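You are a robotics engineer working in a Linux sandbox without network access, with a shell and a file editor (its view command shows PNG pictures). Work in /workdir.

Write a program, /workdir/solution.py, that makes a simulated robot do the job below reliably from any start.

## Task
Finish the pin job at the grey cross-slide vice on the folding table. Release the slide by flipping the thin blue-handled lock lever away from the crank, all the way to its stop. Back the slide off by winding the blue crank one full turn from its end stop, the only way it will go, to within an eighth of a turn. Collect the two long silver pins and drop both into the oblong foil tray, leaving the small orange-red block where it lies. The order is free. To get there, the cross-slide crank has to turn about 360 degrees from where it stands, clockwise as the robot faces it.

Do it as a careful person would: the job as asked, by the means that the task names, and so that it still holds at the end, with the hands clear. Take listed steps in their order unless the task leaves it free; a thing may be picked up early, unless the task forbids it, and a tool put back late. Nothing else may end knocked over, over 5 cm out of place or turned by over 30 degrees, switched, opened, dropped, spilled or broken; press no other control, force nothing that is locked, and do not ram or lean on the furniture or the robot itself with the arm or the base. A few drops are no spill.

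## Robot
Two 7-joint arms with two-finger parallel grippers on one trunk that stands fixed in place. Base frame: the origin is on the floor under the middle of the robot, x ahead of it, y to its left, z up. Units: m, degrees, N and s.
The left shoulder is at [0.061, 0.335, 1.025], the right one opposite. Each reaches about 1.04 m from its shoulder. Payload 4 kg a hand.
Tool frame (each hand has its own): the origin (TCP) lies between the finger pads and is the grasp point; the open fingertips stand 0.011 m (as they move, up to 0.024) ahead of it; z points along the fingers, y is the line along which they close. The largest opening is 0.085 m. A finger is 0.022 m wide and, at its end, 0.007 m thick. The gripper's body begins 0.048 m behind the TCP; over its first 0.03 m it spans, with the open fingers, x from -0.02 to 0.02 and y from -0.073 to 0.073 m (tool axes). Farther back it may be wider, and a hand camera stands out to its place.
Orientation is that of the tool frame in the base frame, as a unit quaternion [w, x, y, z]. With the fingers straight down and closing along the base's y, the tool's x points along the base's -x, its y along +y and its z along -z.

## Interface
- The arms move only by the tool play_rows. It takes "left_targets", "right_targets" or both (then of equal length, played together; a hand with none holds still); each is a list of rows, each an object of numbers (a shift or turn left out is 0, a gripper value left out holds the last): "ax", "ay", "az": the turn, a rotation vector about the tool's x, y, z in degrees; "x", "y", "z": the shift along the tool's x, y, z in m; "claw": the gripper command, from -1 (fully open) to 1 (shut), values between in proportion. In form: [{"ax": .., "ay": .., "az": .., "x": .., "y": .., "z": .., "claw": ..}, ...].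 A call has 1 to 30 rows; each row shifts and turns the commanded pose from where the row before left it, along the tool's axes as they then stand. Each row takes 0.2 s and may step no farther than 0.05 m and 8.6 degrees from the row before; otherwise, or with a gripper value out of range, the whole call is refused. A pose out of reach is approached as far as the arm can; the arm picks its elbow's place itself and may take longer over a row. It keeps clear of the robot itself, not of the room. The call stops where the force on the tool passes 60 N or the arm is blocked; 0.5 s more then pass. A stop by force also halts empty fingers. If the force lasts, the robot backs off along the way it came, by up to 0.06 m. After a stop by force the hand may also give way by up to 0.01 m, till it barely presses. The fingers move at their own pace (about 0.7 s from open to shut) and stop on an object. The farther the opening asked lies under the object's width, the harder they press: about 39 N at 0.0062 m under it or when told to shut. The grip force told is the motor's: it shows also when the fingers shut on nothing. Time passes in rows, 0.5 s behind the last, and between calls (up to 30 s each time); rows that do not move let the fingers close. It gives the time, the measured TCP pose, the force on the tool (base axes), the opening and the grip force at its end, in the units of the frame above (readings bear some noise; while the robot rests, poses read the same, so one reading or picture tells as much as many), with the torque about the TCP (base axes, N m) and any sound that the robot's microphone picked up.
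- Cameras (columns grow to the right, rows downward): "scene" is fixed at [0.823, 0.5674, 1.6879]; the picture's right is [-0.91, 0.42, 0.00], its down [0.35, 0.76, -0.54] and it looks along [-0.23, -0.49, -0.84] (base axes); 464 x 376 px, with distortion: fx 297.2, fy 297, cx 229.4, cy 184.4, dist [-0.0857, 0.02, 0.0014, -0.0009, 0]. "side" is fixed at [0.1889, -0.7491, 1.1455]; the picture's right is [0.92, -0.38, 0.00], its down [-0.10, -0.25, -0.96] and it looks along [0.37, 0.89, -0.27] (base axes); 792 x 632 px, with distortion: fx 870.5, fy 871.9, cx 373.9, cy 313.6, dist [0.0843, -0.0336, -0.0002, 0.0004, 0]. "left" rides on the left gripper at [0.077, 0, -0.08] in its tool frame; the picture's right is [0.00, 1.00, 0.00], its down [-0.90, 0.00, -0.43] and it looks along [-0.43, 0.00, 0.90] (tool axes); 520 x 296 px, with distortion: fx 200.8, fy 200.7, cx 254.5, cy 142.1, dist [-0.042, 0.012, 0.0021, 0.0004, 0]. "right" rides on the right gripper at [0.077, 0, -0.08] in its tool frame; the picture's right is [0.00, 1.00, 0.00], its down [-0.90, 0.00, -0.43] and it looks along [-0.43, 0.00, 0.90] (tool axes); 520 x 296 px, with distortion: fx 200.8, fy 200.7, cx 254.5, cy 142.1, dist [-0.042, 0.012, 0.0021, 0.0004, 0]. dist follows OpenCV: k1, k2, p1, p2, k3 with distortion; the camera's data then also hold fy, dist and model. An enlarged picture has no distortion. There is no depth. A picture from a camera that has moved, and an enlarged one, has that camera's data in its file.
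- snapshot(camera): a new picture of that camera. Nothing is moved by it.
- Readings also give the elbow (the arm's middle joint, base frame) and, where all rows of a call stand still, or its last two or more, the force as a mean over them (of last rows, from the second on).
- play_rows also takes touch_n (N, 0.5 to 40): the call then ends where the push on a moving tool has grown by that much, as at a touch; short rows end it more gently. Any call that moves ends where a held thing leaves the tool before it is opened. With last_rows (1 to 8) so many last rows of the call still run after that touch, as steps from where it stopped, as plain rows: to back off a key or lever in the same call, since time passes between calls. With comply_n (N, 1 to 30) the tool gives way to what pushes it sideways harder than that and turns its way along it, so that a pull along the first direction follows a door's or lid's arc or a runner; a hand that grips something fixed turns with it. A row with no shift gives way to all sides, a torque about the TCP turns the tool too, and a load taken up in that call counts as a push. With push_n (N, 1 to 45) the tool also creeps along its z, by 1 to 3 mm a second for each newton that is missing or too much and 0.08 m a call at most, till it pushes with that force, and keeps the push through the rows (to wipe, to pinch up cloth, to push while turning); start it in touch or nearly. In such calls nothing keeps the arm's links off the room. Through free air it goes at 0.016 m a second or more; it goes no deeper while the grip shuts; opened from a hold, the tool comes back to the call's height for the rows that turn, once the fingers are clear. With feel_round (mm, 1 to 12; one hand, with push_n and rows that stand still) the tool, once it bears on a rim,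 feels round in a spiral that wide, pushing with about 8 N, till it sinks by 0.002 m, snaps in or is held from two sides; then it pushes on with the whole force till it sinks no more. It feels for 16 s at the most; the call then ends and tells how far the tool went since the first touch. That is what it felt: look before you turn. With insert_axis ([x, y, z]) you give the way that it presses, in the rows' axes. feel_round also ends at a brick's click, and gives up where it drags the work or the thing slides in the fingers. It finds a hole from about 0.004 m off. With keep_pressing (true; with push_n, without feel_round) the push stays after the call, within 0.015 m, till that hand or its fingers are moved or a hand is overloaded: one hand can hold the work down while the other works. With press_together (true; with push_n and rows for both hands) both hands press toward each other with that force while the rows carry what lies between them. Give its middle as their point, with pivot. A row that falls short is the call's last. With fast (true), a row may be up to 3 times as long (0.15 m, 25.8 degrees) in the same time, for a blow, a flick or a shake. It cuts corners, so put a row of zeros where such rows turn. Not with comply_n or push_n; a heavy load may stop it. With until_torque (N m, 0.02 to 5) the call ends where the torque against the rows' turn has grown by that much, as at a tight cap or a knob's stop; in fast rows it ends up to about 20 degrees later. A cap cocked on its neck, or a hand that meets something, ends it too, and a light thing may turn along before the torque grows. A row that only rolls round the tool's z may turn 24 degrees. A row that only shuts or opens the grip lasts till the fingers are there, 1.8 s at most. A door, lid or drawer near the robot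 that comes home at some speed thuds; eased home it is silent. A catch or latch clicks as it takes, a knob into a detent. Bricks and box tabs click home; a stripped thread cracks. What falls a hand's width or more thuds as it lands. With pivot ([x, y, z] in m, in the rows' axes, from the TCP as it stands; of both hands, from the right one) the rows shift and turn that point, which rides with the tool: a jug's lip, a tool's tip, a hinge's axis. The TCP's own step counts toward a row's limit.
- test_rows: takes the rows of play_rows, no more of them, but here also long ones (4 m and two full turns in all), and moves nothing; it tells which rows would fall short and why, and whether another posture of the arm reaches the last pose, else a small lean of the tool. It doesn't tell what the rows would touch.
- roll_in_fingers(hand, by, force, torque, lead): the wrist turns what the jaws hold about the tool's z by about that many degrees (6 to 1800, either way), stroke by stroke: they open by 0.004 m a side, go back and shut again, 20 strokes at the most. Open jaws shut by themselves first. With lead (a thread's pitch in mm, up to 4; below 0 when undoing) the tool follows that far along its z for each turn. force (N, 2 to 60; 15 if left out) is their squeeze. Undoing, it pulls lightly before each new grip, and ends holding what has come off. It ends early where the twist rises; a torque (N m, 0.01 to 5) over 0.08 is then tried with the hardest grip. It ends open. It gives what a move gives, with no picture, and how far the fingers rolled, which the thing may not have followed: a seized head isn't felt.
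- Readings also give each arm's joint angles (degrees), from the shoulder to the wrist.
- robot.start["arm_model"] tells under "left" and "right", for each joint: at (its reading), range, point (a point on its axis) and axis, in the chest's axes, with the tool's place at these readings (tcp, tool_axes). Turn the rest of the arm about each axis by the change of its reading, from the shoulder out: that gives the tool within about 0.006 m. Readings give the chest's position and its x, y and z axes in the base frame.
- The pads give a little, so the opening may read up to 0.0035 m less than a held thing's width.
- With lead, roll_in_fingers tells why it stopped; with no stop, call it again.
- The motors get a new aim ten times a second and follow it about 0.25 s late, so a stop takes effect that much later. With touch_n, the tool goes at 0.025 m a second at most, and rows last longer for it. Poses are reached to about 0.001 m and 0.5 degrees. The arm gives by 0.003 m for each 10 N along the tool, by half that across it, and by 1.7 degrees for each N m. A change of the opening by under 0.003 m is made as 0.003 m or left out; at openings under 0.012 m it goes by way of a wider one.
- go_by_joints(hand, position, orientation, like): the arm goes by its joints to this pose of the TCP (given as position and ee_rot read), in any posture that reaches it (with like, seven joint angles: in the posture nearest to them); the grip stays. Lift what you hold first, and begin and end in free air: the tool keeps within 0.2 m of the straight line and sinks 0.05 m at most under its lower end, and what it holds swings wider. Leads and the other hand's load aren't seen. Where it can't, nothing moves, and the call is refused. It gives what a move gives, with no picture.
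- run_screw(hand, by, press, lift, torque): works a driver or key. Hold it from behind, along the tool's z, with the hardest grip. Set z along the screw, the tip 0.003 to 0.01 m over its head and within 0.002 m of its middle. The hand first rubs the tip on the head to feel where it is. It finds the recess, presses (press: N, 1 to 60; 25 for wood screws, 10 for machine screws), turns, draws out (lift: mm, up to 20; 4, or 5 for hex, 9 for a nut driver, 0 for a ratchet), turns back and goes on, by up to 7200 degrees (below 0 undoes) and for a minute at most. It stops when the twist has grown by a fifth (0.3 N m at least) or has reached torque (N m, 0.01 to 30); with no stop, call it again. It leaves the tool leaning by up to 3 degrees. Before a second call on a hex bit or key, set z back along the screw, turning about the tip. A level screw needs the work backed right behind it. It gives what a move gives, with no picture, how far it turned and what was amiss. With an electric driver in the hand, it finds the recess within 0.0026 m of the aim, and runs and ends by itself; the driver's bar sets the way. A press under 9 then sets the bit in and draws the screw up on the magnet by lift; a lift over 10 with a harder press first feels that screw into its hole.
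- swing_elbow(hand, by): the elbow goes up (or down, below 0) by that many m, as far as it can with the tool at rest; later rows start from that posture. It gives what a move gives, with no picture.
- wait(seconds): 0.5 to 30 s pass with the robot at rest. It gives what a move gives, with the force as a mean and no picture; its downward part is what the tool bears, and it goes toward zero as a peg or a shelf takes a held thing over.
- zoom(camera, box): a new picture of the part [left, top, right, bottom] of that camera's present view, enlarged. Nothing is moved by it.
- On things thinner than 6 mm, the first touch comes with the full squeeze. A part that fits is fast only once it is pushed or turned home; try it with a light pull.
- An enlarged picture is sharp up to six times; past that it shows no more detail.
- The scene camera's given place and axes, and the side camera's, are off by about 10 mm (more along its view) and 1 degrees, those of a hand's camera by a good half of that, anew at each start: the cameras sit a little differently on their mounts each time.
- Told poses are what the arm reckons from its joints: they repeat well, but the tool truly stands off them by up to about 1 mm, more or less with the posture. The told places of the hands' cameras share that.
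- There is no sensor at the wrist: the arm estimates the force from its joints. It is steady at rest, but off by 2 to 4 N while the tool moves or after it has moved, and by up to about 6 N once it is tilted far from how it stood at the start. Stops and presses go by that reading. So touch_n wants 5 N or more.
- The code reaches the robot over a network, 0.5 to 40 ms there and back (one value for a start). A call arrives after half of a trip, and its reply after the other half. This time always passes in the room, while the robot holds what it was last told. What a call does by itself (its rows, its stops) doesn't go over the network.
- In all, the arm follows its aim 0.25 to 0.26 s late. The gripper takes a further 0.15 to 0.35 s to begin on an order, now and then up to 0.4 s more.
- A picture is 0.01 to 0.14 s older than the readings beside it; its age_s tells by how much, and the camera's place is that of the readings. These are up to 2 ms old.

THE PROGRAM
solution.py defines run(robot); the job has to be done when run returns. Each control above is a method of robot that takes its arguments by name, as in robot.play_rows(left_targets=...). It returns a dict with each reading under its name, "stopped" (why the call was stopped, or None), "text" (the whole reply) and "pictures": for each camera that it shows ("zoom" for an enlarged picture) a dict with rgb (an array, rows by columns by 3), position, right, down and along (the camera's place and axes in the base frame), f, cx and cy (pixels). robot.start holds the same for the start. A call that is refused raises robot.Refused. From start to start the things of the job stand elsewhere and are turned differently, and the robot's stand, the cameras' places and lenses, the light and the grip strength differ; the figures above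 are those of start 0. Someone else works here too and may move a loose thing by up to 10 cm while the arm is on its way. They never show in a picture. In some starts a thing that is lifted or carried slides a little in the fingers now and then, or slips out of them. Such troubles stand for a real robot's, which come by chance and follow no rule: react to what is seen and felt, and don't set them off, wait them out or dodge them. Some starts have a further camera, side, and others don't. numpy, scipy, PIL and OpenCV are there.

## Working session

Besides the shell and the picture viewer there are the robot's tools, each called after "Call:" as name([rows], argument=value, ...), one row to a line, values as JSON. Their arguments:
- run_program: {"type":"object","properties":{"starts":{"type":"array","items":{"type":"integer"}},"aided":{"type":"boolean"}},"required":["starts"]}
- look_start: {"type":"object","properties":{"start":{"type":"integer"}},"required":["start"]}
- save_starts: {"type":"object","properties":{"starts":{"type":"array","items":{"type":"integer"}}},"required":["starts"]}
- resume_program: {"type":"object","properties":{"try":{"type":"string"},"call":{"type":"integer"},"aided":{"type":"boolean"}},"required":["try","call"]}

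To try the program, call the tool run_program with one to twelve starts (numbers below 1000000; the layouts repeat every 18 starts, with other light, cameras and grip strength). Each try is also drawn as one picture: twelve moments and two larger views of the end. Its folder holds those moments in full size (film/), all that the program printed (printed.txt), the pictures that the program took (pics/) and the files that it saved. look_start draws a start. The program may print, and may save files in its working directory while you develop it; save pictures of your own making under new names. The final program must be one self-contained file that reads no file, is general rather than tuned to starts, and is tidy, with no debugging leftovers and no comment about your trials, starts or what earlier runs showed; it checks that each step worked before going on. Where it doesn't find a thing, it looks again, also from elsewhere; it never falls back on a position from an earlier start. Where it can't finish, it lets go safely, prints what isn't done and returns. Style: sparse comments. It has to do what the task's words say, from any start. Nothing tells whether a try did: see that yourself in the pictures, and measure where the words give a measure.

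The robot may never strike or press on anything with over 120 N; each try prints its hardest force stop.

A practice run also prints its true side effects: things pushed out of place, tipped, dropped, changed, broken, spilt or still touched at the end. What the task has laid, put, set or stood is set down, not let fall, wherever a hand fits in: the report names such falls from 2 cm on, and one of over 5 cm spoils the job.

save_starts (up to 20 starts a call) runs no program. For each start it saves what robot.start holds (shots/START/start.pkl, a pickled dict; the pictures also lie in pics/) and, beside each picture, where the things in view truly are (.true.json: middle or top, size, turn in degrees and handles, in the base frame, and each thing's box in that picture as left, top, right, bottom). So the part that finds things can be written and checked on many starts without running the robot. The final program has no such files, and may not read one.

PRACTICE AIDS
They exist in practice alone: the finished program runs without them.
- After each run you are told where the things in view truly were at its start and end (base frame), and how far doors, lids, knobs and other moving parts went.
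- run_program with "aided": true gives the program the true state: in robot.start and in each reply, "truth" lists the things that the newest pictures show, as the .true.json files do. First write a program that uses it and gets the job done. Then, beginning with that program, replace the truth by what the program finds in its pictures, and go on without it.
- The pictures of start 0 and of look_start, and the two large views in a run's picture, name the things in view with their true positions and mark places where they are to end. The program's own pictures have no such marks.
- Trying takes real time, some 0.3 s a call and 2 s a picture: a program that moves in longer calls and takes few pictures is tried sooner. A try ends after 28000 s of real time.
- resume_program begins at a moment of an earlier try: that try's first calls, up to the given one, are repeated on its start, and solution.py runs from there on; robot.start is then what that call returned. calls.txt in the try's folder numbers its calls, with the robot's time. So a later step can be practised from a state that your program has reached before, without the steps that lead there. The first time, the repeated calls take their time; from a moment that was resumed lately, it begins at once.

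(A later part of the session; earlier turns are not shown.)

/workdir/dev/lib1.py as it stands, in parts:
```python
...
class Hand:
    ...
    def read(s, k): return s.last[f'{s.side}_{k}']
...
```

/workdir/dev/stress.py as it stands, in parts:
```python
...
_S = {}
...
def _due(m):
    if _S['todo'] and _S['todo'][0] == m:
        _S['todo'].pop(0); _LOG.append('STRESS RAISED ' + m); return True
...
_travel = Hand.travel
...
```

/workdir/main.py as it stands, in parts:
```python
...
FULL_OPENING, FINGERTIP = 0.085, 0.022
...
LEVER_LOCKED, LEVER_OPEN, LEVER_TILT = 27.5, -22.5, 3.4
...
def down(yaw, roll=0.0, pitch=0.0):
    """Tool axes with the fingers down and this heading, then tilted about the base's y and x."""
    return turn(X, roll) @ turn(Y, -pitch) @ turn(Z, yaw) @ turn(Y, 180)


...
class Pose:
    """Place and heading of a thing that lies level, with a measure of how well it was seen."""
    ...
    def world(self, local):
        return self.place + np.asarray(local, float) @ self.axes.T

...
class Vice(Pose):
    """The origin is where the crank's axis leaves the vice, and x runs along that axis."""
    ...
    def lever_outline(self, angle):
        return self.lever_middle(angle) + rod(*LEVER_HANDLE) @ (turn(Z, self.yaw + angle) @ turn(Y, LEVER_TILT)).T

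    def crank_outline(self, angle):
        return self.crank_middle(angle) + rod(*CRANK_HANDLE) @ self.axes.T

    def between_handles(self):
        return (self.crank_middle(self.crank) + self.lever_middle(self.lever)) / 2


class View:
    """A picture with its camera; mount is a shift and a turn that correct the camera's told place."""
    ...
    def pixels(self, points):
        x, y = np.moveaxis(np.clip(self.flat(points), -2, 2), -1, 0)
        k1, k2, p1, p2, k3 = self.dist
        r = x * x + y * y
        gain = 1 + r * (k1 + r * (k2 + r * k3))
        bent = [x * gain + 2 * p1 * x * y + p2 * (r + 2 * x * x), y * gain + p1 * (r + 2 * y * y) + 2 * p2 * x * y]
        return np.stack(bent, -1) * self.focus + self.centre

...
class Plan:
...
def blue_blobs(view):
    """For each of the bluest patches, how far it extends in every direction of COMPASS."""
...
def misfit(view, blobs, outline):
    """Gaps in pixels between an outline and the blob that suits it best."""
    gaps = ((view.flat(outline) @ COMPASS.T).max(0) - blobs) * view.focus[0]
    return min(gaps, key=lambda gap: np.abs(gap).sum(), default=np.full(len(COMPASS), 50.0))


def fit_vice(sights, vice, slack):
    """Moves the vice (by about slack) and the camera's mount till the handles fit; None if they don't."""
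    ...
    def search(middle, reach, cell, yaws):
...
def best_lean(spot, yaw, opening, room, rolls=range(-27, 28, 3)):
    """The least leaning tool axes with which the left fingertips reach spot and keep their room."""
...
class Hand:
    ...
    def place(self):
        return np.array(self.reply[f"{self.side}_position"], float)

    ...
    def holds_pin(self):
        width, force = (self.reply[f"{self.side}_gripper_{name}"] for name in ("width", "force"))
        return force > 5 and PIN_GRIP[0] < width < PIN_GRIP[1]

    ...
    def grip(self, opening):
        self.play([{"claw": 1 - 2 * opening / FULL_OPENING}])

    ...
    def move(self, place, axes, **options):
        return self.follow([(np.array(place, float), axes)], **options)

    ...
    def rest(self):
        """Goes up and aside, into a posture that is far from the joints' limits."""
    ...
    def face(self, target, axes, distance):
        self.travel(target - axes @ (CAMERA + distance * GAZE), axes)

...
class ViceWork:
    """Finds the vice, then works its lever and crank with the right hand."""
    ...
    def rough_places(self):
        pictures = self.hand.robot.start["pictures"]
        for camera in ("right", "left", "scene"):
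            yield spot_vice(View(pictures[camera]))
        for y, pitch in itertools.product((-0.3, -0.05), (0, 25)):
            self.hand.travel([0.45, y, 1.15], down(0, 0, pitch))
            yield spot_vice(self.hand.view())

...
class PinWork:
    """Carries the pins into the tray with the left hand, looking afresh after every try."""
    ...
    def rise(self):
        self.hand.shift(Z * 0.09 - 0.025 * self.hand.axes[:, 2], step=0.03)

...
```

```bash
cd /workdir && cat >> dev/stress.py <<'P'
_put2 = PinWork.put
def _pw(self, yaw, overhang):
    h, rng, t = self.hand, _S['rng'], self.tray
    goal = None
    if h.holds_pin() and _due('wall'):
        s = -np.sign(t.axes[1, 1]); goal = Pose(t.world([rng.uniform(-0.06, 0.0) * np.sign(t.axes[0, 0]), s * (0.0855 + rng.uniform(0.016, 0.026)), 0]), (t.yaw - 45) % 180 + 45); height = 0.052
    elif h.holds_pin() and _due('far'):
        goal = Pose([0.895, self.vice.place[1] + 0.29, 0.745], 90 + rng.uniform(-15, 15)); height = 0.02
    elif h.holds_pin() and _due('vice'):
        goal = Pose(self.vice.world([rng.uniform(0.1, 0.25), rng.uniform(0.205, 0.23), -0.075]), rng.uniform(150, 200)); height = 0.01
    if goal is None: return _put2(self, yaw, overhang)
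    axes = best_lean(goal.place, goal.yaw, 0.028, lambda p: np.ones(1), range(-42, 43, 3)).axes
    _travel(h, goal.place + Z * 0.1 - FINGERTIP * axes[:, 2], axes)
    h.move(goal.place + Z * height - FINGERTIP * axes[:, 2], axes, touch_n=8); h.grip(0.026); self.rise()
PinWork.put = _pw
P
(cat main.py dev/debug.py; echo "MODES=['wall','far']; FIXED=True"; cat dev/stress.py) > solution.py; python -c "import solution"
```

```text
(no output)
```

Call:
run_program(starts=[3,0,1,2,6,7], aided=true)

```text
start 3: the program ran to its end; ended at 398 s after 281 calls; force stops 0; side effects: none; picture: runs/012_start3/film.png
truly, at the start (base frame, m): cross-slide lock lever middle [0.602, -0.199, 0.8], turned to 50.0 degrees (shut 0.0, open 50.0); cross-slide crank middle [0.53, -0.313, 0.82], turned to 0.0 degrees (shut 0.0, open 2160.0); pedal pivot pin middle [0.64, 0.049, 0.755], turned 180.0 degrees; foil pan middle [0.865, 0.215, 0.77], turned -1.0 degrees; pedal pivot pin middle [0.8, 0.046, 0.755], turned 180.0 degrees
truly, at the end (base frame, m): cross-slide lock lever middle [0.602, -0.199, 0.8], turned to 50.0 degrees (shut 0.0, open 50.0); cross-slide crank middle [0.53, -0.313, 0.82], turned to 0.0 degrees (shut 0.0, open 2160.0); pedal pivot pin middle [0.919, 0.213, 0.759], turned 0.0 degrees; foil pan middle [0.865, 0.215, 0.77], turned -1.0 degrees; pedal pivot pin middle [0.984, -0.068, 0.755], turned 22.0 degrees
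truly, parts that move: cross-slide lock lever turns from 0 (shut) to 50 (open) degrees: 50 at the start, 50 to 50 on the way, 50 at the end; cross-slide crank turns from 0 (shut) to 2160 (open) degrees: 0 at the start, 0 to 0 on the way, 0 at the end; vice slide slides from 0 (shut) to 30 (open) mm: 0 at the start, 0 to 0 on the way, 0 at the end
modes ['wall', 'far']
Not done: pins (1 of 2 pins are seen in the tray).

start 0: the program ran to its end; ended at 365 s after 258 calls; force stops 0; side effects: none; picture: runs/012_start0/film.png
truly, at the start (base frame, m): cross-slide lock lever middle [0.602, -0.149, 0.8], turned to 50.0 degrees (shut 0.0, open 50.0); cross-slide crank middle [0.53, -0.263, 0.82], turned to 0.0 degrees (shut 0.0, open 2160.0); pedal pivot pin middle [0.64, 0.099, 0.755], turned 180.0 degrees; foil pan middle [0.777, 0.286, 0.77], turned 163.0 degrees; pedal pivot pin middle [0.8, 0.096, 0.755], turned 180.0 degrees
truly, at the end (base frame, m): cross-slide lock lever middle [0.602, -0.149, 0.8], turned to 50.0 degrees (shut 0.0, open 50.0); cross-slide crank middle [0.53, -0.263, 0.82], turned to 0.0 degrees (shut 0.0, open 2160.0); pedal pivot pin middle [0.732, 0.22, 0.755], turned 76.0 degrees; foil pan middle [0.783, 0.297, 0.77], turned 162.0 degrees; pedal pivot pin middle [0.939, 0.052, 0.755], turned 5.0 degrees
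truly, parts that move: cross-slide lock lever turns from 0 (shut) to 50 (open) degrees: 50 at the start, 50 to 50 on the way, 50 at the end; cross-slide crank turns from 0 (shut) to 2160 (open) degrees: 0 at the start, 0 to 0 on the way, 0 at the end; vice slide slides from 0 (shut) to 30 (open) mm: 0 at the start, 0 to 0 on the way, 0 at the end
modes ['wall', 'far']
Not done: pins (0 of 2 pins are seen in the tray).

start 1: the program ran to its end; ended at 226 s after 169 calls; force stops 0; side effects: none; picture: runs/012_start1/film.png
truly, at the start (base frame, m): cross-slide lock lever middle [0.602, -0.099, 0.8], turned to 50.0 degrees (shut 0.0, open 50.0); cross-slide crank middle [0.53, -0.213, 0.82], turned to 0.0 degrees (shut 0.0, open 2160.0); pedal pivot pin middle [0.64, 0.149, 0.755], turned 180.0 degrees; foil pan middle [0.709, 0.307, 0.77], turned -6.0 degrees; pedal pivot pin middle [0.8, 0.146, 0.755], turned 180.0 degrees; steel offcut middle [0.686, 0.329, 0.756], turned 4.0 degrees
truly, at the end (base frame, m): cross-slide lock lever middle [0.602, -0.099, 0.8], turned to 50.0 degrees (shut 0.0, open 50.0); cross-slide crank middle [0.53, -0.213, 0.82], turned to 0.0 degrees (shut 0.0, open 2160.0); pedal pivot pin middle [0.936, 0.112, 0.755], turned 8.0 degrees; foil pan middle [0.709, 0.307, 0.77], turned -6.0 degrees; pedal pivot pin middle [0.759, 0.301, 0.759], turned -162.0 degrees; steel offcut middle [0.686, 0.329, 0.756], turned 4.0 degrees
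truly, parts that move: cross-slide lock lever turns from 0 (shut) to 50 (open) degrees: 50 at the start, 50 to 50 on the way, 50 at the end; cross-slide crank turns from 0 (shut) to 2160 (open) degrees: 0 at the start, 0 to 0 on the way, 0 at the end; vice slide slides from 0 (shut) to 30 (open) mm: 0 at the start, 0 to 0 on the way, 0 at the end
modes ['wall', 'far']
Not done: pins (1 of 2 pins are seen in the tray).

start 2: the program ran to its end; ended at 368 s after 244 calls; force stops 0; side effects: none; picture: runs/012_start2/film.png
truly, at the start (base frame, m): cross-slide lock lever middle [0.552, -0.149, 0.8], turned to 50.0 degrees (shut 0.0, open 50.0); cross-slide crank middle [0.48, -0.263, 0.82], turned to 0.0 degrees (shut 0.0, open 2160.0); pedal pivot pin middle [0.59, 0.099, 0.755], turned 180.0 degrees; foil pan middle [0.652, 0.301, 0.77], turned 20.0 degrees; pedal pivot pin middle [0.75, 0.096, 0.755], turned 180.0 degrees; steel offcut middle [0.622, 0.311, 0.756], turned 30.0 degrees
truly, at the end (base frame, m): cross-slide lock lever middle [0.552, -0.149, 0.8], turned to 50.0 degrees (shut 0.0, open 50.0); cross-slide crank middle [0.48, -0.263, 0.82], turned to 0.0 degrees (shut 0.0, open 2160.0); pedal pivot pin middle [0.663, 0.199, 0.755], turned -72.0 degrees; foil pan middle [0.651, 0.304, 0.77], turned 20.0 degrees; pedal pivot pin middle [0.771, 0.095, 0.755], turned 176.0 degrees; steel offcut middle [0.621, 0.314, 0.756], turned 30.0 degrees
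truly, parts that move: cross-slide lock lever turns from 0 (shut) to 50 (open) degrees: 50 at the start, 50 to 50 on the way, 50 at the end; cross-slide crank turns from 0 (shut) to 2160 (open) degrees: 0 at the start, 0 to 0 on the way, 0 at the end; vice slide slides from 0 (shut) to 30 (open) mm: 0 at the start, 0 to 0 on the way, 0 at the end
modes ['wall', 'far']
Not done: pins (0 of 2 pins are seen in the tray).

start 6: the program ran to its end; ended at 391 s after 291 calls; force stops 0; side effects: none; picture: runs/012_start6/film.png
truly, at the start (base frame, m): cross-slide lock lever middle [0.552, -0.099, 0.8], turned to 50.0 degrees (shut 0.0, open 50.0); cross-slide crank middle [0.48, -0.213, 0.82], turned to 0.0 degrees (shut 0.0, open 2160.0); pedal pivot pin middle [0.59, 0.149, 0.755], turned 180.0 degrees; foil pan middle [0.697, 0.343, 0.77], turned -95.0 degrees; pedal pivot pin middle [0.75, 0.146, 0.755], turned 180.0 degrees; vice slide middle [0.741, -0.183, 0.827], slid to 0.0 (shut 0.0, open 0.03)
truly, at the end (base frame, m): cross-slide lock lever middle [0.552, -0.099, 0.8], turned to 50.0 degrees (shut 0.0, open 50.0); cross-slide crank middle [0.48, -0.213, 0.82], turned to 0.0 degrees (shut 0.0, open 2160.0); pedal pivot pin middle [0.787, 0.309, 0.755], turned -19.0 degrees; foil pan middle [0.694, 0.344, 0.77], turned -97.0 degrees; pedal pivot pin middle [0.929, 0.082, 0.755], turned 50.0 degrees
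truly, parts that move: cross-slide lock lever turns from 0 (shut) to 50 (open) degrees: 50 at the start, 50 to 50 on the way, 50 at the end; cross-slide crank turns from 0 (shut) to 2160 (open) degrees: 0 at the start, 0 to 0 on the way, 0 at the end; vice slide slides from 0 (shut) to 30 (open) mm: 0 at the start, 0 to 0 on the way, 0 at the end
modes ['wall', 'far']
Not done: pins (0 of 2 pins are seen in the tray).

start 7: the program ran to its end; ended at 410 s after 278 calls; force stops 0; side effects: none; picture: runs/012_start7/film.png
truly, at the start (base frame, m): cross-slide lock lever middle [0.552, -0.099, 0.8], turned to 50.0 degrees (shut 0.0, open 50.0); cross-slide crank middle [0.48, -0.213, 0.82], turned to 0.0 degrees (shut 0.0, open 2160.0); pedal pivot pin middle [0.59, 0.149, 0.755], turned 180.0 degrees; foil pan middle [0.815, 0.358, 0.77], turned -5.0 degrees; pedal pivot pin middle [0.75, 0.146, 0.755], turned 180.0 degrees; vice slide middle [0.741, -0.183, 0.827], slid to 0.0 (shut 0.0, open 0.03)
truly, at the end (base frame, m): cross-slide lock lever middle [0.552, -0.099, 0.8], turned to 50.0 degrees (shut 0.0, open 50.0); cross-slide crank middle [0.48, -0.213, 0.82], turned to 0.0 degrees (shut 0.0, open 2160.0); pedal pivot pin middle [0.909, 0.109, 0.767], turned -166.0 degrees; foil pan middle [0.821, 0.376, 0.77], turned -1.0 degrees; pedal pivot pin middle [0.794, 0.29, 0.755], turned 85.0 degrees
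truly, parts that move: cross-slide lock lever turns from 0 (shut) to 50 (open) degrees: 50 at the start, 50 to 50 on the way, 50 at the end; cross-slide crank turns from 0 (shut) to 2160 (open) degrees: 0 at the start, 0 to 0 on the way, 0 at the end; vice slide slides from 0 (shut) to 30 (open) mm: 0 at the start, 0 to 0 on the way, 0 at the end
modes ['wall', 'far']
Not done: pins (0 of 2 pins are seen in the tray).
```

```bash
cd /workdir && dev/brief.sh runs/012_start{3,0,1} | sed "s/RAISED Trouble//g; s/close_look ('no pin lies there')/NOPIN/g; s/w=0.0/w/g" | cut -c1-330
```

```text
== runs/012_start3

 S(864,216|-1|0.69) L575 d0 #8((644,47|91|0.91) (799,45|91|0.72)) #10((641,45|91|0.95) (541,-27|105|0.47)) low0w453 {stopped in row 4 (left hand): the held thing left the tool; the commanded pose is now the measured one} pick w 
 S(864,216|-1|0.69) L552 d0 #14((608,57|67|0.92) (800,46|91|0.65)) #16((604,52|63|0.98)) low0w453 pick w156 STRESS RAISED wall 
 S(864,216|-1|0.69) L552 d0 #20((798,46|88|0.85) (815,89|148|0.77)) #22((796,40|91|0.78) (821,80|165|0.64) (790,102|119|0.51)) low9w453 pick w156 STRESS RAISED far 
 S(864,216|-1|0.70) L568 d0 #26((900,9|87|0.92) (817,89|146|0.88)) #28((900,9|91|0.91) (824,87|137|0.85)) low24w drag -> None w 
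 S(864,216|-1|0.70) L570 d0 #32((908,4|93|0.90) (816,90|146|0.87)) #34((908,4|99|0.92) (824,88|141|0.80)) low23w drag -> None w 
 S(864,216|-1|0.70) L577 d0 #38((912,0|91|0.90) (817,90|147|0.87)) #40((914,-2|99|0.92) (824,89|143|0.81)) low23w drag -> None w 
 S(864,216|-1|0.70) L563 d0 #44((820,88|146|0.87) (921,-10|94|0.80)) #46((812,91|144|0.67)) low10w304 pick w161 low12w161 
 S(864,216|-1|0.69) L1322 d1 #51((921,-9|94|0.80)) #53((924,-10|103|0.90)) low22w drag -> None w 
 S(864,216|-1|0.69) L1326 d1 #57((925,-12|92|0.72)) #59((931,-19|103|0.91)) low22w drag -> None w 
 S(864,216|-1|0.70) L1302 d1 #63((931,13|90|0.64)) #65((939,-27|104|0.86)) #67((938,-27|105|0.83)) low24w drag -> None w 
 S(864,216|-1|0.70) L1310 d1 #71((931,11|92|0.47)) #73((947,-35|109|0.92)) #75((946,-35|109|0.91)) low24w drag -> None w 
 S(864,216|-1|0.70) L1309 d1 #79() #81((953,-42|109|0.92)) #83((953,-41|111|0.92)) low24w drag -> None w 
 S(864,216|-1|0.70) L1298 d1 #87() #89((954,-46|108|0.89)) #91((955,-45|113|0.91)) low24w drag -> None w 
 S(864,216|-1|0.69) L1325 d1 #95() #97((965,-48|113|0.89)) #99((966,-48|118|0.91)) low22w drag -> None w 
 S(864,216|-1|0.69) L1309 d1
== runs/012_start0

 S(779,288|-17|0.72) L677 d0 #8((645,97|89|0.99) (801,94|89|0.95)) #10((640,94|92|0.96) (536,24|118|0.50)) low2w452 pick w16 STRESS RAISED wall 
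 S(780,292|-19|0.72) L676 d0 #14((801,96|91|0.96) (718,201|161|0.73)) #16((798,88|89|0.93)) low8w449 pick w156 STRESS RAISED far 
 S(780,292|-18|0.72) L678 d0 #20((902,60|90|0.91) (716,200|161|0.75)) #22((901,58|95|0.89)) low18w452 pick ('the fingers missed the pin') 
 S(780,292|-18|0.71) L678 d0 #26((902,61|90|0.88) (717,200|161|0.72)) #28((901,58|95|0.87)) low18w452 pick ('the fingers missed the pin') 
 S(780,292|-18|0.72) L678 d0 #32((902,61|90|0.93) (721,199|161|0.74)) #34((724,202|161|0.83)) low24w drag -> None w 
 S(782,292|-19|0.72) L680 d0 #38((902,61|90|0.92) (716,202|160|0.67)) #40((722,205|161|0.83)) low24w drag -> None w 
 S(782,292|-19|0.72) L683 d0 #44((902,61|90|0.92) (722,201|161|0.53)) #46((902,59|94|0.92)) low24w drag -> None w 
 S(782,292|-19|0.72) L680 d0 #50((903,60|90|0.92) (728,199|161|0.53)) #52((903,55|95|0.92)) low24w drag -> None w 
 S(782,292|-19|0.72) L680 d0 #56((905,60|89|0.92) (723,200|161|0.59)) #58((906,55|97|0.92)) low24w drag -> None w 
 S(782,292|-19|0.72) L678 d0 #62((915,59|91|0.86) (723,201|161|0.61)) #64((726,204|161|0.82)) low24w drag -> None w 
 S(782,292|-19|0.72) L681 d0 #68((915,59|91|0.86) (711,205|161|0.60)) #70((729,203|161|0.82)) low22w drag -> None w 
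 S(782,294|-19|0.72) L673 d0 #74((915,58|91|0.84) (729,200|161|0.66)) #76((727,205|161|0.82)) low22w drag -> None w 
 S(783,295|-18|0.72) L681 d0 #80((916,59|91|0.87) (732,202|162|0.54)) #82((914,53|104|0.82)) low20w drag -> None w 
 S(783,295|-18|0.72) L680 d0 #86((735,201|162|0.61) (927,52|90|0.57)) #88((729,206|162|0.81)) low21w drag -> None w 
 S(785,298|-18|0.72) L672 d0
== runs/012_start1

 S(710,309|-5|0.70) L542 d0 #8((800,147|94|0.88) (644,153|89|0.69)) #10((796,141|90|0.85)) low5w452 pick w156 STRESS RAISED wall 
 S(710,307|-5|0.71) L526 d0 #14((689,189|169|0.83) (645,149|89|0.75)) #16((643,148|85|0.89) (686,185|172|0.63)) low11w3 pick ('the fingers missed the pin') 
 S(710,307|-5|0.71) L520 d0 #20((689,189|167|0.83) (644,150|88|0.70)) #22((639,143|93|0.81) (682,182|169|0.67)) low-0w452 pick w16 STRESS RAISED far 
 S(710,307|-5|0.71) L547 d0 #26((690,189|163|0.86)) #28((691,184|168|0.71)) low6w304 pick w16 low8w16 
 S(710,307|-5|0.70) L1085 d1 #33() #35((929,112|110|0.74)) #37((924,113|106|0.83)) low17w452 pick ('the fingers missed the pin') 
 S(710,307|-5|0.70) L1088 d1 #41() #43((929,110|109|0.73)) #45((924,114|111|0.82)) low17w452 pick ('the fingers missed the pin') 
 S(710,307|-5|0.70) L1094 d1 #49() #51((934,108|111|0.70)) #53() #55() #57((933,109|110|0.74))
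```

```bash
cd /workdir && dev/brief.sh runs/012_start{2,6,7} | sed "s/RAISED Trouble//g; s/close_look ('no pin lies there')/NOPIN/g; s/w=0.0/w/g" | cut -c1-260 | awk '/==/{n=0} {n++; if(n<10)print}'
```

```text
== runs/012_start2

 S(653,303|21|0.70) L471 d0 #8((750,93|90|0.98) (596,98|91|0.93)) #10((752,92|90|0.96)) low10w452 pick ('the fingers missed the pin') 
 S(655,302|21|0.70) L468 d0 #14((754,94|89|0.96) (596,99|91|0.94)) #16((593,95|92|0.96)) low7w452 pick w16 STRESS RAISED wall 
 S(653,305|21|0.70) L480 d0 #20((753,95|90|0.98) (668,193|20|0.81)) #22((751,93|90|0.99) (665,190|15|0.79)) low10w452 pick ('the fingers missed the pin') 
 S(653,305|21|0.70) L478 d0 #26((754,93|89|0.99) (667,193|20|0.81)) #28((752,95|90|0.99) (666,198|20|0.82)) drag ("the left hand didn't get where it was sent") 
 S(653,305|21|0.70) L474 d0 #32((752,95|90|0.97) (670,194|21|0.81)) #34((751,92|90|1.00) (663,189|15|0.79)) low29w drag -> None w 
 S(653,305|21|0.71) L473 d0 #38((758,95|89|0.99) (668,194|21|0.81)) #40((757,93|91|1.00) (664,189|14|0.78)) low28w drag -> None w 
 S(653,305|21|0.71) L472 d0 #44((762,94|90|0.99) (666,193|20|0.81)) #46((761,93|89|0.99) (662,190|14|0.79)) low28w drag -> None w 
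== runs/012_start6

 S(698,344|85|0.69) L685 d0 #8((594,148|87|0.91) (756,144|89|0.75)) #10((592,143|91|0.94)) low3w454 pick w155 STRESS RAISED wall 
 S(695,345|83|0.69) L688 d0 #14((752,146|88|0.89)) #16((752,138|89|0.90)) low4w454 pick w155 STRESS RAISED far 
 S(695,345|83|0.70) L684 d0 #20() #22((915,117|100|0.81) (797,309|81|0.58)) #24((922,112|87|0.79)) low10w drag -> None w 
 S(695,345|83|0.70) L687 d0 #28((874,134|91|0.60)) #30((900,87|137|0.97)) #32((903,88|135|0.97)) low16w454 pick ('the fingers missed the pin') 
 S(695,345|83|0.70) L690 d0 #36((876,133|93|0.60)) #38((902,88|137|0.98)) #40((903,88|138|0.98)) low15w446 pick ('the fingers missed the pin') 
 S(695,345|83|0.69) L686 d0 #44((876,133|94|0.62)) #46((901,88|137|0.98)) #48((902,88|136|0.98)) low25w drag -> None w 
 S(695,345|83|0.70) L690 d0 #52((876,136|92|0.57)) #54((905,86|136|0.97)) #56((908,88|139|0.98)) low25w drag -> None w 
== runs/012_start7

 S(817,359|-5|0.71) L606 d0 #8((751,144|91|0.99) (596,148|88|0.96)) #10((751,142|89|0.96)) low-1w453 pick w155 STRESS RAISED wall 
 S(818,363|-3|0.72) L718 d0 #14((597,147|89|0.96) (775,262|176|0.63)) #16((590,144|90|0.96)) low-2w453 pick w155 STRESS RAISED far 
 S(818,363|-3|0.71) L712 d0 #20((797,260|176|0.70)) #22((780,263|176|0.79)) low19w drag -> None w 
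 S(818,363|-3|0.71) L709 d0 #26((800,260|177|0.58)) #28((786,263|177|0.78)) low19w drag -> None w 
 S(818,365|-3|0.72) L714 d0 #32((799,262|177|0.67)) #34((785,264|176|0.79)) low18w drag -> None w 
 S(820,365|-3|0.72) L712 d0 #38((805,262|177|0.54)) #40((789,264|177|0.77)) low18w drag -> None w 
 S(820,368|-2|0.72) L708 d0 #44((812,264|-2|0.52)) #46((790,266|177|0.79)) #48((796,266|177|0.77)) low19w drag -> None w 
```

```bash
cd /workdir && grep -h "locate ->" runs/011_start2/log.txt runs/012_start*/log.txt; for d in runs/00[789]* runs/010* runs/011*; do echo -n "$(grep -h 'locate ->' $d/log.txt | sed 's/.*,\([0-9.]*\)|.*/\1/') "; done; echo; grep -v "pic \|find_" runs/012_start2/log.txt | sed -n '1,48p' | cut -c1-170
```

```text
locate -> P(0.539,-0.233,0.822|-0|-0.57) [0.1s]
locate -> P(0.591,-0.234,0.818|-0|-0.49) [0.2s]
locate -> P(0.591,-0.182,0.820|0|-0.48) [0.2s]
locate -> P(0.543,-0.234,0.813|-0|-0.54) [0.1s]
locate -> P(0.591,-0.282,0.819|-0|-0.40) [0.2s]
locate -> P(0.541,-0.183,0.817|-0|-0.42) [0.2s]
locate -> P(0.540,-0.183,0.822|-0|-0.61) [0.2s]
0.820 0.821 0.820 0.820 0.821 0.819 0.821 0.821 0.820 0.819  0.820 0.819 0.820 0.819 0.821 0.820 0.821 0.820 0.821 0.819 0.817 0.819 0.820 0.820 0.822 0.822 0.818 0.821 
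   t4 l n0 [0.4199, 0.4001, 1.0999] REST J[-14, 8, -3, 88, 0, 84, 71] 
   t6 r n0 [0.4199, -0.4002, 1.1003] REST J[-64, 20, -73, 87, 19, 87, 126] 
spot_vice -> P(0.546,-0.235,0.798|0|-0.43) [0.0s]
   t8 r n8 [0.4666, -0.2905, 0.9393] F[-1, -1, -1] w0.0852 J[-45, 25, -53, 110, 8, 45, 70]  
   t10 r n7 [0.4896, -0.2424, 0.9551] F[-2, 0, -2] w0.0852 J[-26, 28, -56, 103, 31, 57, 89]  
   t12 r n7 [0.4985, -0.1698, 0.9486] F[-2, -1, -2] w0.0852 J[0, 40, -56, 90, 50, 82, 115]  
locate -> P(0.543,-0.234,0.813|-0|-0.54) [0.1s]
   t13 r n2 [0.498, -0.1709, 1.0006] F[0, 2, -1] w0.0852 J[-1, 36, -57, 85, 47, 87, 120]  
   t16 r n0 [0.4199, -0.4002, 1.1003] REST J[-64, 20, -73, 87, 19, 87, 126] 
   t20 l n15 [0.4196, -0.1529, 0.9957] F[1, 2, 2] w0.0852 J[48, 26, -8, 88, 7, 41, -62]  
calibrate -> None w=0.0852 [0.0s]
   t23 l n11 [0.6408, 0.1768, 1.0608] F[-3, 0, 1] w0.0852 J[14, 31, -4, 64, 7, 72, -19]  
   t25 l n4 [0.5833, 0.2994, 1.0618] F[-1, 0, 0] w0.0852 J[1, 20, -4, 82, 3, 65, -6]  
survey_tray -> None w=0.0852 P(0.653,0.303,0.738|21|0.70) load 471 delivered 0 [0.9s]
   t27 l n4 [0.6408, 0.1747, 1.061] F[-1, 0, 0] w0.0852 J[15, 31, -4, 63, 7, 73, -20]  
loose_pin -> P(0.750,0.093,0.747|90|0.98) w=0.0852 [1.1s]
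plan_grasp -> (-0.00639 True [0.75, 0.093, 0.738] 90.07 z[0.1, 0.0, -0.99] 0.045) [0.3s]
   t31 l n12 [0.734, 0.0928, 0.887] F[-3, -1, 1] w0.0852 J[15, 63, -20, 33, 20, 80, 64]  
close_look -> P(0.752,0.092,0.747|90|0.96) w=0.0852 [0.8s]
plan_grasp -> (-0.00639 True [0.752, 0.092, 0.738] 89.71 z[0.1, -0.0, -0.99] 0.045) [0.3s]
   t33 l n2 [0.7492, 0.092, 0.8208] F[-2, 0, 0] w0.0852 J[15, 69, -19, 32, 20, 75, 64]  
   t34 l n1 [0.7489, 0.092, 0.8197] F[-2, 0, 1] w0.0452 J[15, 69, -19, 32, 20, 75, 64]  
   t37 l n2 [0.7501, 0.0928, 0.7744] F[1, 1, 2] w0.0452 J[15, 71, -18, 35, 21, 70, 64]  
   t38 l n14 [0.7494, 0.0923, 0.7694] F[-1, 0, 3] w0.0456 J[15, 72, -18, 35, 21, 69, 64] stopped in row 6 (left hand): TOUCH 
   t39 l n1 [0.7495, 0.0925, 0.7717] F[-1, -1, 0] w0.0452 J[15, 72, -18, 35, 21, 69, 64]  
lower -> 0.00965 w=0.0452 [0.0s]
   t41 l n1 [0.7495, 0.0925, 0.7718] F[-1, -1, 0] w0.0283 J[15, 72, -18, 35, 21, 69, 64]  
   t42 l n4 [0.7469, 0.0922, 0.886] F[0, -1, 1] w0.0283 J[16, 66, -19, 26, 19, 84, 66]  
pick RAISED Trouble('the fingers missed the pin')
   t43 l n1 [0.747, 0.0924, 0.8859] F[-1, 0, 0] w0.0852 J[16, 66, -19, 26, 19, 84, 66]  
   t46 l n12 [0.579, 0.3025, 1.0621] F[-2, 1, 1] w0.0852 J[1, 19, -4, 82, 2, 65, -5]  
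survey_tray -> None w=0.0852 P(0.655,0.302,0.738|21|0.70) load 468 delivered 0 [0.8s]
   t48 l n4 [0.6404, 0.1752, 1.0602] F[-2, -1, 1] w0.0852 J[15, 31, -4, 63, 7, 73, -19]  
loose_pin -> P(0.596,0.099,0.747|91|0.94) w=0.0852 [0.8s]
plan_grasp -> (-0.00675 True [0.596, 0.099, 0.738] 91.5 z[-0.0, 0.0, -1.0] 0.045) [0.3s]
   t52 l n12 [0.5963, 0.0981, 0.889] F[0, -1, 2] w0.0852 J[12, 47, -24, 69, 19, 68, 53]  
close_look -> P(0.593,0.095,0.747|92|0.96) w=0.0852 [0.8s]
plan_grasp -> (-0.00675 True [0.593, 0.095, 0.738] 92.16 z[-0.0, 0.0, -1.0] 0.045) [0.3s]
   t54 l n2 [0.5927, 0.095, 0.8193] F[0, -2, 2] w0.0852 J[12, 52, -22, 73, 20, 59, 50]  
   t56 l n1 [0.5927, 0.0951, 0.8193] F[0, -2, 2] w0.0452 J[12, 52, -22, 73, 20, 59, 50]  
   t58 l n2 [0.5929, 0.0945, 0.7736] F[-1, -1, 2] w0.0452 J[13, 55, -21, 74, 21, 54, 50]  
   t60 l n13 [0.5933, 0.0943, 0.7667] F[-2, -1, 2] w0.0452 J[13, 56, -21, 75, 22, 53, 50] stopped in row 7 (left hand): TOUCH 
   t61 l n1 [0.5931, 0.0944, 0.769] F[-1, -1, 0] w0.0452 J[13, 56, -21, 75, 22, 53, 50]  
lower -> 0.00683 w=0.0452 [0.0s]
   t62 l n1 [0.5931, 0.0943, 0.769] F[-1, -1, 0] w0.0244 J[13, 56, -21, 75, 22, 53, 50]  
   t63 l n1 [0.5931, 0.0944, 0.7689] F[-1, -1, 0] w0.0244 J[13, 56, -21, 75, 22, 53, 50]  
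   t64 l n1 [0.5933, 0.0942, 0.7692] F[0, -1, 1] w0.016 J[13, 56, -21, 75, 22, 53, 50]  
   t65 l n4 [0.5931, 0.095, 0.8832] F[0, 0, -2] w0.016 J[12, 47, -23, 69, 18, 67, 52]  
```

```bash
cd /workdir && grep -v "pic \|find_" runs/012_start3/log.txt | grep -B12 -m1 "^drag" | cut -c1-190; echo; grep -v "pic \|find_" runs/012_start7/log.txt | grep -B12 -m1 "^drag" | cut -c1-190;  echo; grep -v "pic \|find_" runs/012_start0/log.txt | grep -B10 -m1 "^pick RAISED" | cut -c1-190
```

```text
   t126 l n13 [0.8415, 0.0966, 0.8665] F[-2, 1, 0] w0.0851 J[-2, 66, -34, 47, 11, 43, 87]  
close_look -> P(0.900,0.009,0.753|91|0.91) w=0.0851 [0.8s]
plan_grasp -> (0.09109 False [0.9, 0.033, 0.744] 91.05 z[0.41, -0.45, -0.79] 0.045) [0.3s]
plan_grasp -> (0.2609 False [0.935, 0.033, 0.744] 91.05 z[0.41, -0.45, -0.79] 0.045) [0.3s]
plan_grasp -> (0.00279 True [0.865, 0.008, 0.744] 91.05 z[0.44, -0.25, -0.86] 0.045) [0.3s]
   t128 l n2 [0.8559, 0.0661, 0.8369] F[-2, 2, 0] w0.0851 J[-1, 67, -32, 57, 12, 23, 86]  
   t130 l n1 [0.8559, 0.0666, 0.8372] F[-3, 2, 0] w0.0 J[-1, 67, -32, 57, 12, 22, 86]  
   t134 l n3 [0.9034, 0.033, 0.784] F[-1, 4, 5] w0.0 J[5, 79, -32, 37, 13, 28, 88]  
   t135 l n21 [0.9077, 0.0296, 0.7834] F[-1, 1, 1] w0.0 J[6, 79, -32, 36, 13, 28, 87] stopped in row 5 (left hand): TOUCH 
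   t136 l n1 [0.9075, 0.0296, 0.7836] F[-1, 1, 0] w0.0 J[6, 79, -32, 36, 13, 28, 87]  
lower -> 0.02355 w=0.0 [0.0s]
   t137 l n4 [0.8436, 0.0833, 0.8717] F[-2, 2, -1] w0.0 J[-4, 62, -33, 62, 12, 21, 85]  
drag -> None w=0.0 [0.6s]

close_look -> P(0.780,0.263,0.756|176|0.79) w=0.0853 [0.9s]
plan_grasp -> (0.0151 False [0.78, 0.263, 0.747] 176 z[0.12, 0.15, -0.98] 0.03) [0.3s]
plan_grasp -> (0.04652 False [0.782, 0.298, 0.747] 176 z[0.13, 0.4, -0.91] 0.045) [0.3s]
plan_grasp -> (-0.004862 True [0.778, 0.228, 0.747] 176 z[0.12, 0.2, -0.97] 0.045) [0.3s]
   t102 l n4 [0.7625, 0.2127, 0.8499] F[1, 0, 0] w0.0853 J[26, 75, 13, 22, 23, 89, -17]  
   t104 l n1 [0.7621, 0.2127, 0.8506] F[1, 0, 0] w0.0 J[26, 75, 13, 22, 23, 89, -17]  
   t108 l n3 [0.7756, 0.2616, 0.7845] F[1, 1, 0] w0.0 J[23, 78, 14, 28, 24, 80, -19]  
   t109 l n19 [0.7758, 0.2624, 0.7834] F[1, 1, 0] w0.0 J[23, 78, 14, 28, 24, 80, -19] stopped in row 5 (left hand): TOUCH 
   t110 l n1 [0.7759, 0.2622, 0.7849] F[0, 1, 0] w0.0 J[23, 78, 14, 28, 24, 80, -19]  
lower -> 0.0189 w=0.0 [0.0s]
   t112 l n1 [0.7747, 0.227, 0.7866] F[1, 1, 0] w0.0 J[25, 81, 14, 19, 23, 86, -19]  
   t115 l n4 [0.7587, 0.1764, 0.8582] F[2, 0, -1] w0.0 J[27, 82, 22, 2, 14, 101, -15]  
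drag -> None w=0.0 [0.6s]

close_look -> P(0.901,0.058,0.752|95|0.89) w=0.0852 [0.8s]
plan_grasp -> (0.0111 True [0.899, 0.082, 0.743] 95.27 z[0.45, -0.37, -0.81] 0.045) [0.3s]
   t98 l n3 [0.8896, 0.0911, 0.8192] F[0, 1, 0] w0.0852 J[4, 74, -29, 33, 12, 44, 80]  
   t100 l n1 [0.8889, 0.0897, 0.8194] F[0, 0, 0] w0.0452 J[4, 74, -29, 33, 12, 44, 80]  
   t102 l n2 [0.8896, 0.09, 0.7793] F[0, 0, 4] w0.0452 J[3, 77, -29, 35, 12, 39, 80]  
   t103 l n16 [0.8893, 0.0902, 0.7793] F[0, 2, 2] w0.0452 J[3, 77, -29, 35, 12, 40, 80] stopped in row 5 (left hand): TOUCH 
   t104 l n1 [0.8891, 0.0899, 0.7796] F[0, 1, 0] w0.0452 J[3, 77, -29, 35, 12, 40, 80]  
lower -> 0.0182 w=0.0452 [0.0s]
   t105 l n1 [0.8893, 0.09, 0.78] F[0, 1, 0] w0.0283 J[3, 77, -29, 35, 12, 40, 80]  
   t107 l n4 [0.878, 0.0991, 0.8908] F[1, 0, 0] w0.0283 J[2, 67, -29, 36, 12, 48, 78]  
pick RAISED Trouble('the fingers missed the pin')
```

```bash
cd /workdir && cat > /tmp/tv.py <<'P'
exec(open('main.py').read()); import pickle,re
rows=[]
for d in ['runs/011_start2','runs/012_start2']:
    P=pickle.load(open(d+'/pics.pkl','rb'))
    l=[x for x in open(d+'/log.txt') if x.startswith('spot_vice -> P')][0]; t=[float(x) for x in re.search(r'P\((.*?),(.*?),(.*?)\|(.*?)\|',l).groups()]
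    S=[(View(p),blue_blobs(View(p))) for p,_ in P[:3]]
    for st in (Vice(t[:3],t[3]),Vice([0.54,-0.233,0.82],0)):
        v,m=fit_vice(S,st,0.1); print(d,st.place,v.place.round(4),round(v.yaw,2),round(v.score,2),(m*1000).round(1))
    true=Vice([0.54,-0.233,0.82],0); v2,m2=fit_vice(S,true,0.0002); print('  pinned',round(v2.score,2),(m2*1000).round(1))
    row=[]
    for view,b in S:
        w=View(view.picture,m2); im=cv2.resize(view.rgb,None,fx=4,fy=4,interpolation=cv2.INTER_CUBIC); c=[]
        for o in (true.crank_outline(0),true.lever_outline(LEVER_LOCKED)):
            px=w.pixels(o); cv2.polylines(im,[cv2.convexHull(((px+0.5)*4).astype(np.int32))],True,(255,0,0),1); u,vv=((px.mean(0)+0.5)*4).astype(int)
            c.append(np.pad(im,((150,150),(150,150),(0,0)))[vv:vv+300,u:u+300]); print('    ',misfit(w,b,o).round(1).tolist())
        row.append(np.vstack(c))
    rows.append(np.hstack(row))
cv2.imwrite('m1.png',np.hstack(rows)[...,::-1])
P
python /tmp/tv.py
```

```text
runs/011_start2 [ 0.546 -0.235  0.798] [ 0.5393 -0.2335  0.8218] -0.02 -0.57 [  1.1   3.5 -11.5   0.2  -0.3  -0.1]
runs/011_start2 [ 0.54  -0.233  0.82 ] [ 0.5392 -0.2335  0.8218] -0.02 -0.57 [  1.1   3.5 -11.5   0.2  -0.3  -0.1]
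  pinned -0.59 [ 1.3  2.7 -9.8  0.9 -2.1  0.1]
     [-0.9, 0.3, 0.4, -0.6, -0.8, -0.2, -0.3, -0.6, -0.1, -0.2, 0.1, -0.3, 0.0, -0.8, -2.2, -3.5]
     [-0.4, -0.3, -0.5, -1.0, -0.3, -0.8, -0.8, -0.8, -0.6, -0.5, -0.4, 0.2, 0.6, 0.2, -0.3, -1.1]
     [-2.2, -3.0, -0.9, 0.2, 0.3, -0.1, -1.1, -0.4, 0.4, -0.1, 0.1, 0.3, 0.6, -0.4, 0.9, -0.5]
     [0.2, -0.9, -1.1, -0.7, -1.1, -1.3, -0.9, -1.2, -1.4, -1.1, -0.3, 0.0, 0.5, 0.5, 0.8, 0.2]
     [0.8, 0.1, -0.5, -1.4, -0.0, 0.6, 0.6, 0.2, -0.4, -0.4, -0.4, -0.3, 0.1, -0.2, 0.0, -0.7]
     [1.1, 0.6, 0.6, 0.3, 0.2, -0.2, -0.1, -0.6, -0.3, -0.6, -0.7, -1.4, -1.4, -0.8, -0.6, -0.4]
runs/012_start2 [ 0.546 -0.235  0.798] [ 0.5429 -0.2343  0.8129] -0.07 -0.54 [ 3.2  2.  -1.7 -2.   1.7  0.8]
runs/012_start2 [ 0.54  -0.233  0.82 ] [ 0.5429 -0.2343  0.8129] -0.07 -0.54 [ 3.2  2.  -1.7 -2.   1.7  0.8]
  pinned -0.6 [ 0.9  3.4 -9.  -2.  -1.1  1.4]
     [-1.6, -0.2, -0.5, -1.4, -0.4, -0.3, -0.1, -0.3, -0.2, 0.3, 1.2, 0.2, 0.7, -0.0, -1.5, -3.3]
     [-1.2, -1.4, -1.6, -2.0, -1.1, -1.2, -0.8, -0.3, 0.2, 0.6, 0.8, 1.3, 1.4, 0.6, -0.3, -1.5]
     [-1.3, -2.3, 0.1, 0.7, 0.9, 0.3, -0.7, -0.5, -0.3, -0.7, -0.7, -0.2, 0.3, -0.3, 1.0, 0.1]
     [0.9, 0.1, 0.2, 0.2, -0.0, -0.8, -0.8, -1.7, -1.8, -2.1, -1.0, -0.7, -0.0, -0.0, 0.5, 0.9]
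     [1.0, 0.7, -0.4, -2.1, -1.3, -0.1, 0.2, -0.3, -0.8, -0.7, -0.5, -0.2, 0.3, 0.4, 0.4, 0.2]
     [1.1, 0.6, 0.6, 0.2, -0.7, -0.6, -0.8, -1.1, -0.4, -0.7, -0.7, -1.2, -0.4, -0.2, 0.2, -0.0]
```

View /workdir/m1.png

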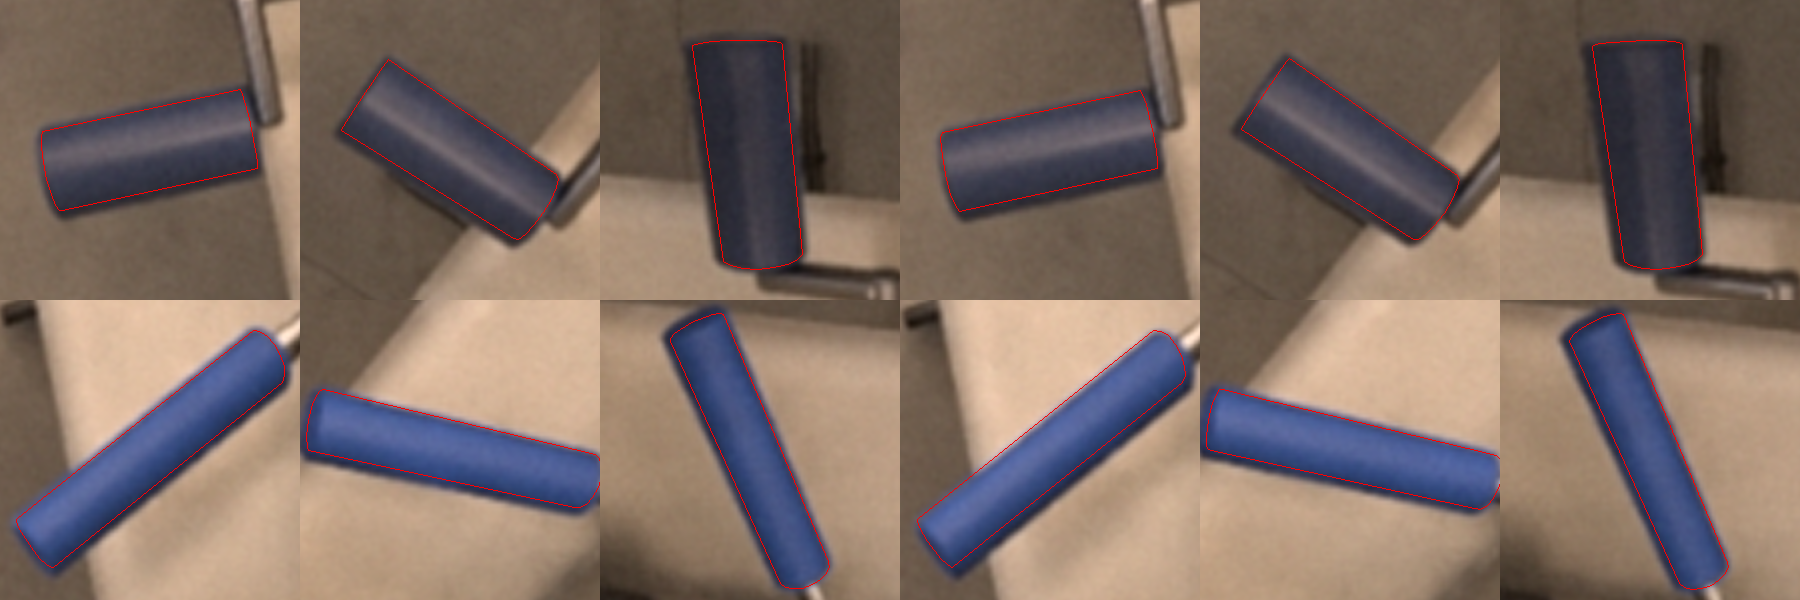

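```bash
cd /workdir && cat > /tmp/tv2.py <<'P'
exec(open('main.py').read()); import pickle,re,glob
PP=[pickle.load(open(d+'/pics.pkl','rb')) for d in ['runs/011_start2','runs/012_start2']]
for k in range(3):
    a,b=PP[0][k][0],PP[1][k][0]
    sh=cv2.phaseCorrelate(a['rgb'][:200].mean(2),b['rgb'][:200].mean(2))
    print(k,a.get('age_s'),b.get('age_s'),(np.array(a['position'])-b['position']).round(4),(np.array(a['along'])-b['along']).round(4),np.round(sh[0],2))
for d in sorted(glob.glob('runs/0[01][07-9]_*')+glob.glob('runs/01[12]_*')):
    P=pickle.load(open(d+'/pics.pkl','rb')); l=[x for x in open(d+'/log.txt') if x.startswith('locate')]
    if l: print(d[5:],[p.get('age_s') for p,_ in P[:3]],l[0][10:].split('|')[0],end=' ; ')
P
python /tmp/tv2.py; sed -n 1,12p runs/012_start2/calls.txt | cut -c1-150
```

```text
0 0.104 0.114 [ 0.0006  0.0007 -0.0002] [-0.0031  0.0004 -0.0002] [0.56 0.05]
1 0.1 0.11 [-0.0007 -0.0004  0.0007] [ 0.0016 -0.0023  0.0017] [-0.26  0.64]
2 0.13 0.107 [ 0.0007 -0.0014 -0.0006] [-0.0052  0.0013 -0.004 ] [ 0.03 -0.44]
007_start13 [0.027, 0.036, 0.034] P(0.540,-0.232,0.820 ; 007_start4 [0.042, 0.024, 0.044] P(0.590,-0.233,0.821 ; 008_start18 [0.033, 0.034, 0.019] P(0.590,-0.235,0.820 ; 008_start19 [0.047, 0.051, 0.057] P(0.590,-0.183,0.820 ; 008_start20 [0.041, 0.039, 0.016] P(0.540,-0.231,0.821 ; 008_start21 [0.054, 0.036, 0.037] P(0.589,-0.282,0.819 ; 008_start23 [0.07, 0.07, 0.082] P(0.540,-0.232,0.821 ; 008_start24 [0.027, 0.035, 0.026] P(0.540,-0.182,0.821 ; 008_start25 [0.042, 0.032, 0.047] P(0.538,-0.183,0.820 ; 008_start26 [0.099, 0.103, 0.087] P(0.539,-0.183,0.819 ; 009_start27 [0.044, 0.029] SED Trouble("the right hand didn't get where it was sent")
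 ; 009_start28 [0.116, 0.1, 0.105] P(0.541,-0.233,0.820 ; 009_start29 [0.124, 0.114, 0.125] P(0.540,-0.232,0.819 ; 009_start30 [0.047, 0.041, 0.015] P(0.539,-0.232,0.820 ; 009_start32 [0.024, 0.032, 0.044] P(0.540,-0.183,0.819 ; 009_start33 [0.086, 0.094, 0.081] P(0.539,-0.234,0.821 ; 009_start34 [0.033, 0.04, 0.041] P(0.540,-0.232,0.820 ; 009_start35 [0.045, 0.019, 0.049] P(0.540,-0.232,0.821 ; 009_start37 [0.083, 0.081, 0.084] P(0.590,-0.182,0.820 ; 009_start46 [0.04, 0.05, 0.048] P(0.540,-0.232,0.821 ; 010_start27 [0.034, 0.027, 0.03] P(0.539,-0.233,0.819 ; 010_start37 [0.082, 0.092, 0.102] P(0.592,-0.183,0.817 ; 010_start39 [0.023, 0.018, 0.013] P(0.589,-0.281,0.819 ; 011_start0 [0.05, 0.039, 0.038] P(0.591,-0.233,0.820 ; 011_start1 [0.021, 0.017, 0.047] P(0.591,-0.182,0.820 ; 011_start2 [0.104, 0.1, 0.13] P(0.539,-0.233,0.822 ; 011_start3 [0.021, 0.021, 0.045] P(0.589,-0.282,0.822 ; 011_start4 [0.023, 0.04, 0.03] P(0.591,-0.233,0.818 ; 011_start5 [0.035, 0.022, 0.019] P(0.539,-0.233,0.821 ; 012_start0 [0.027, 0.049, 0.024] P(0.591,-0.234,0.818 ; 012_start1 [0.041, 0.027, 0.041] P(0.591,-0.182,0.820 ; 012_start2 [0.114, 0.11, 0.107] P(0.543,-0.234,0.813 ; 012_start3 [0.031, 0.021, 0.044] P(0.591,-0.282,0.819 ; 012_start6 [0.083, 0.1, 0.069] P(0.541,-0.183,0.817 ; 012_start7 [0.035, 0.026, 0.051] P(0.540,-0.183,0.822 ; 1 4.1 s go_by_joints
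2 5.8 s go_by_joints
3 8.0 s play_rows
4 8.0 s snapshot
5 10.0 s play_rows
6 10.0 s snapshot
7 11.9 s play_rows
8 12.0 s snapshot
9 12.9 s play_rows
10 16.4 s go_by_joints
11 20.3 s play_rows
12 20.3 s snapshot
```

```bash
cd /workdir && (cat main.py; cat <<'P'


import pickle as _p
def run(robot):
    left, right = Hand(robot, "left"), Hand(robot, "right")
    work = ViceWork(right); left.rest(); right.rest()
    rough = next(filter(None, work.rough_places())); out = []
    for yaw, roll, pitch, d in [(-100,15,8,.25),(-100,32,8,.25),(-75,0,32,.25),(-50,0,8,.25),(0,-18,8,.25),(0,-32,8,.25),(-30,0,8,.36)]:
        right.face(rough.between_handles(), rough.axes @ down(yaw, roll, pitch), d)
        a = right.view().picture; robot.wait(seconds=0.5); b = right.view().picture
        out.append((a, b, right.reply['right_joint angles']))
    _p.dump((rough.place, rough.yaw, out), open('views.pkl', 'wb')); right.rest()
P
) > solution.py; python -c "import solution"
```

```text
(no output)
```

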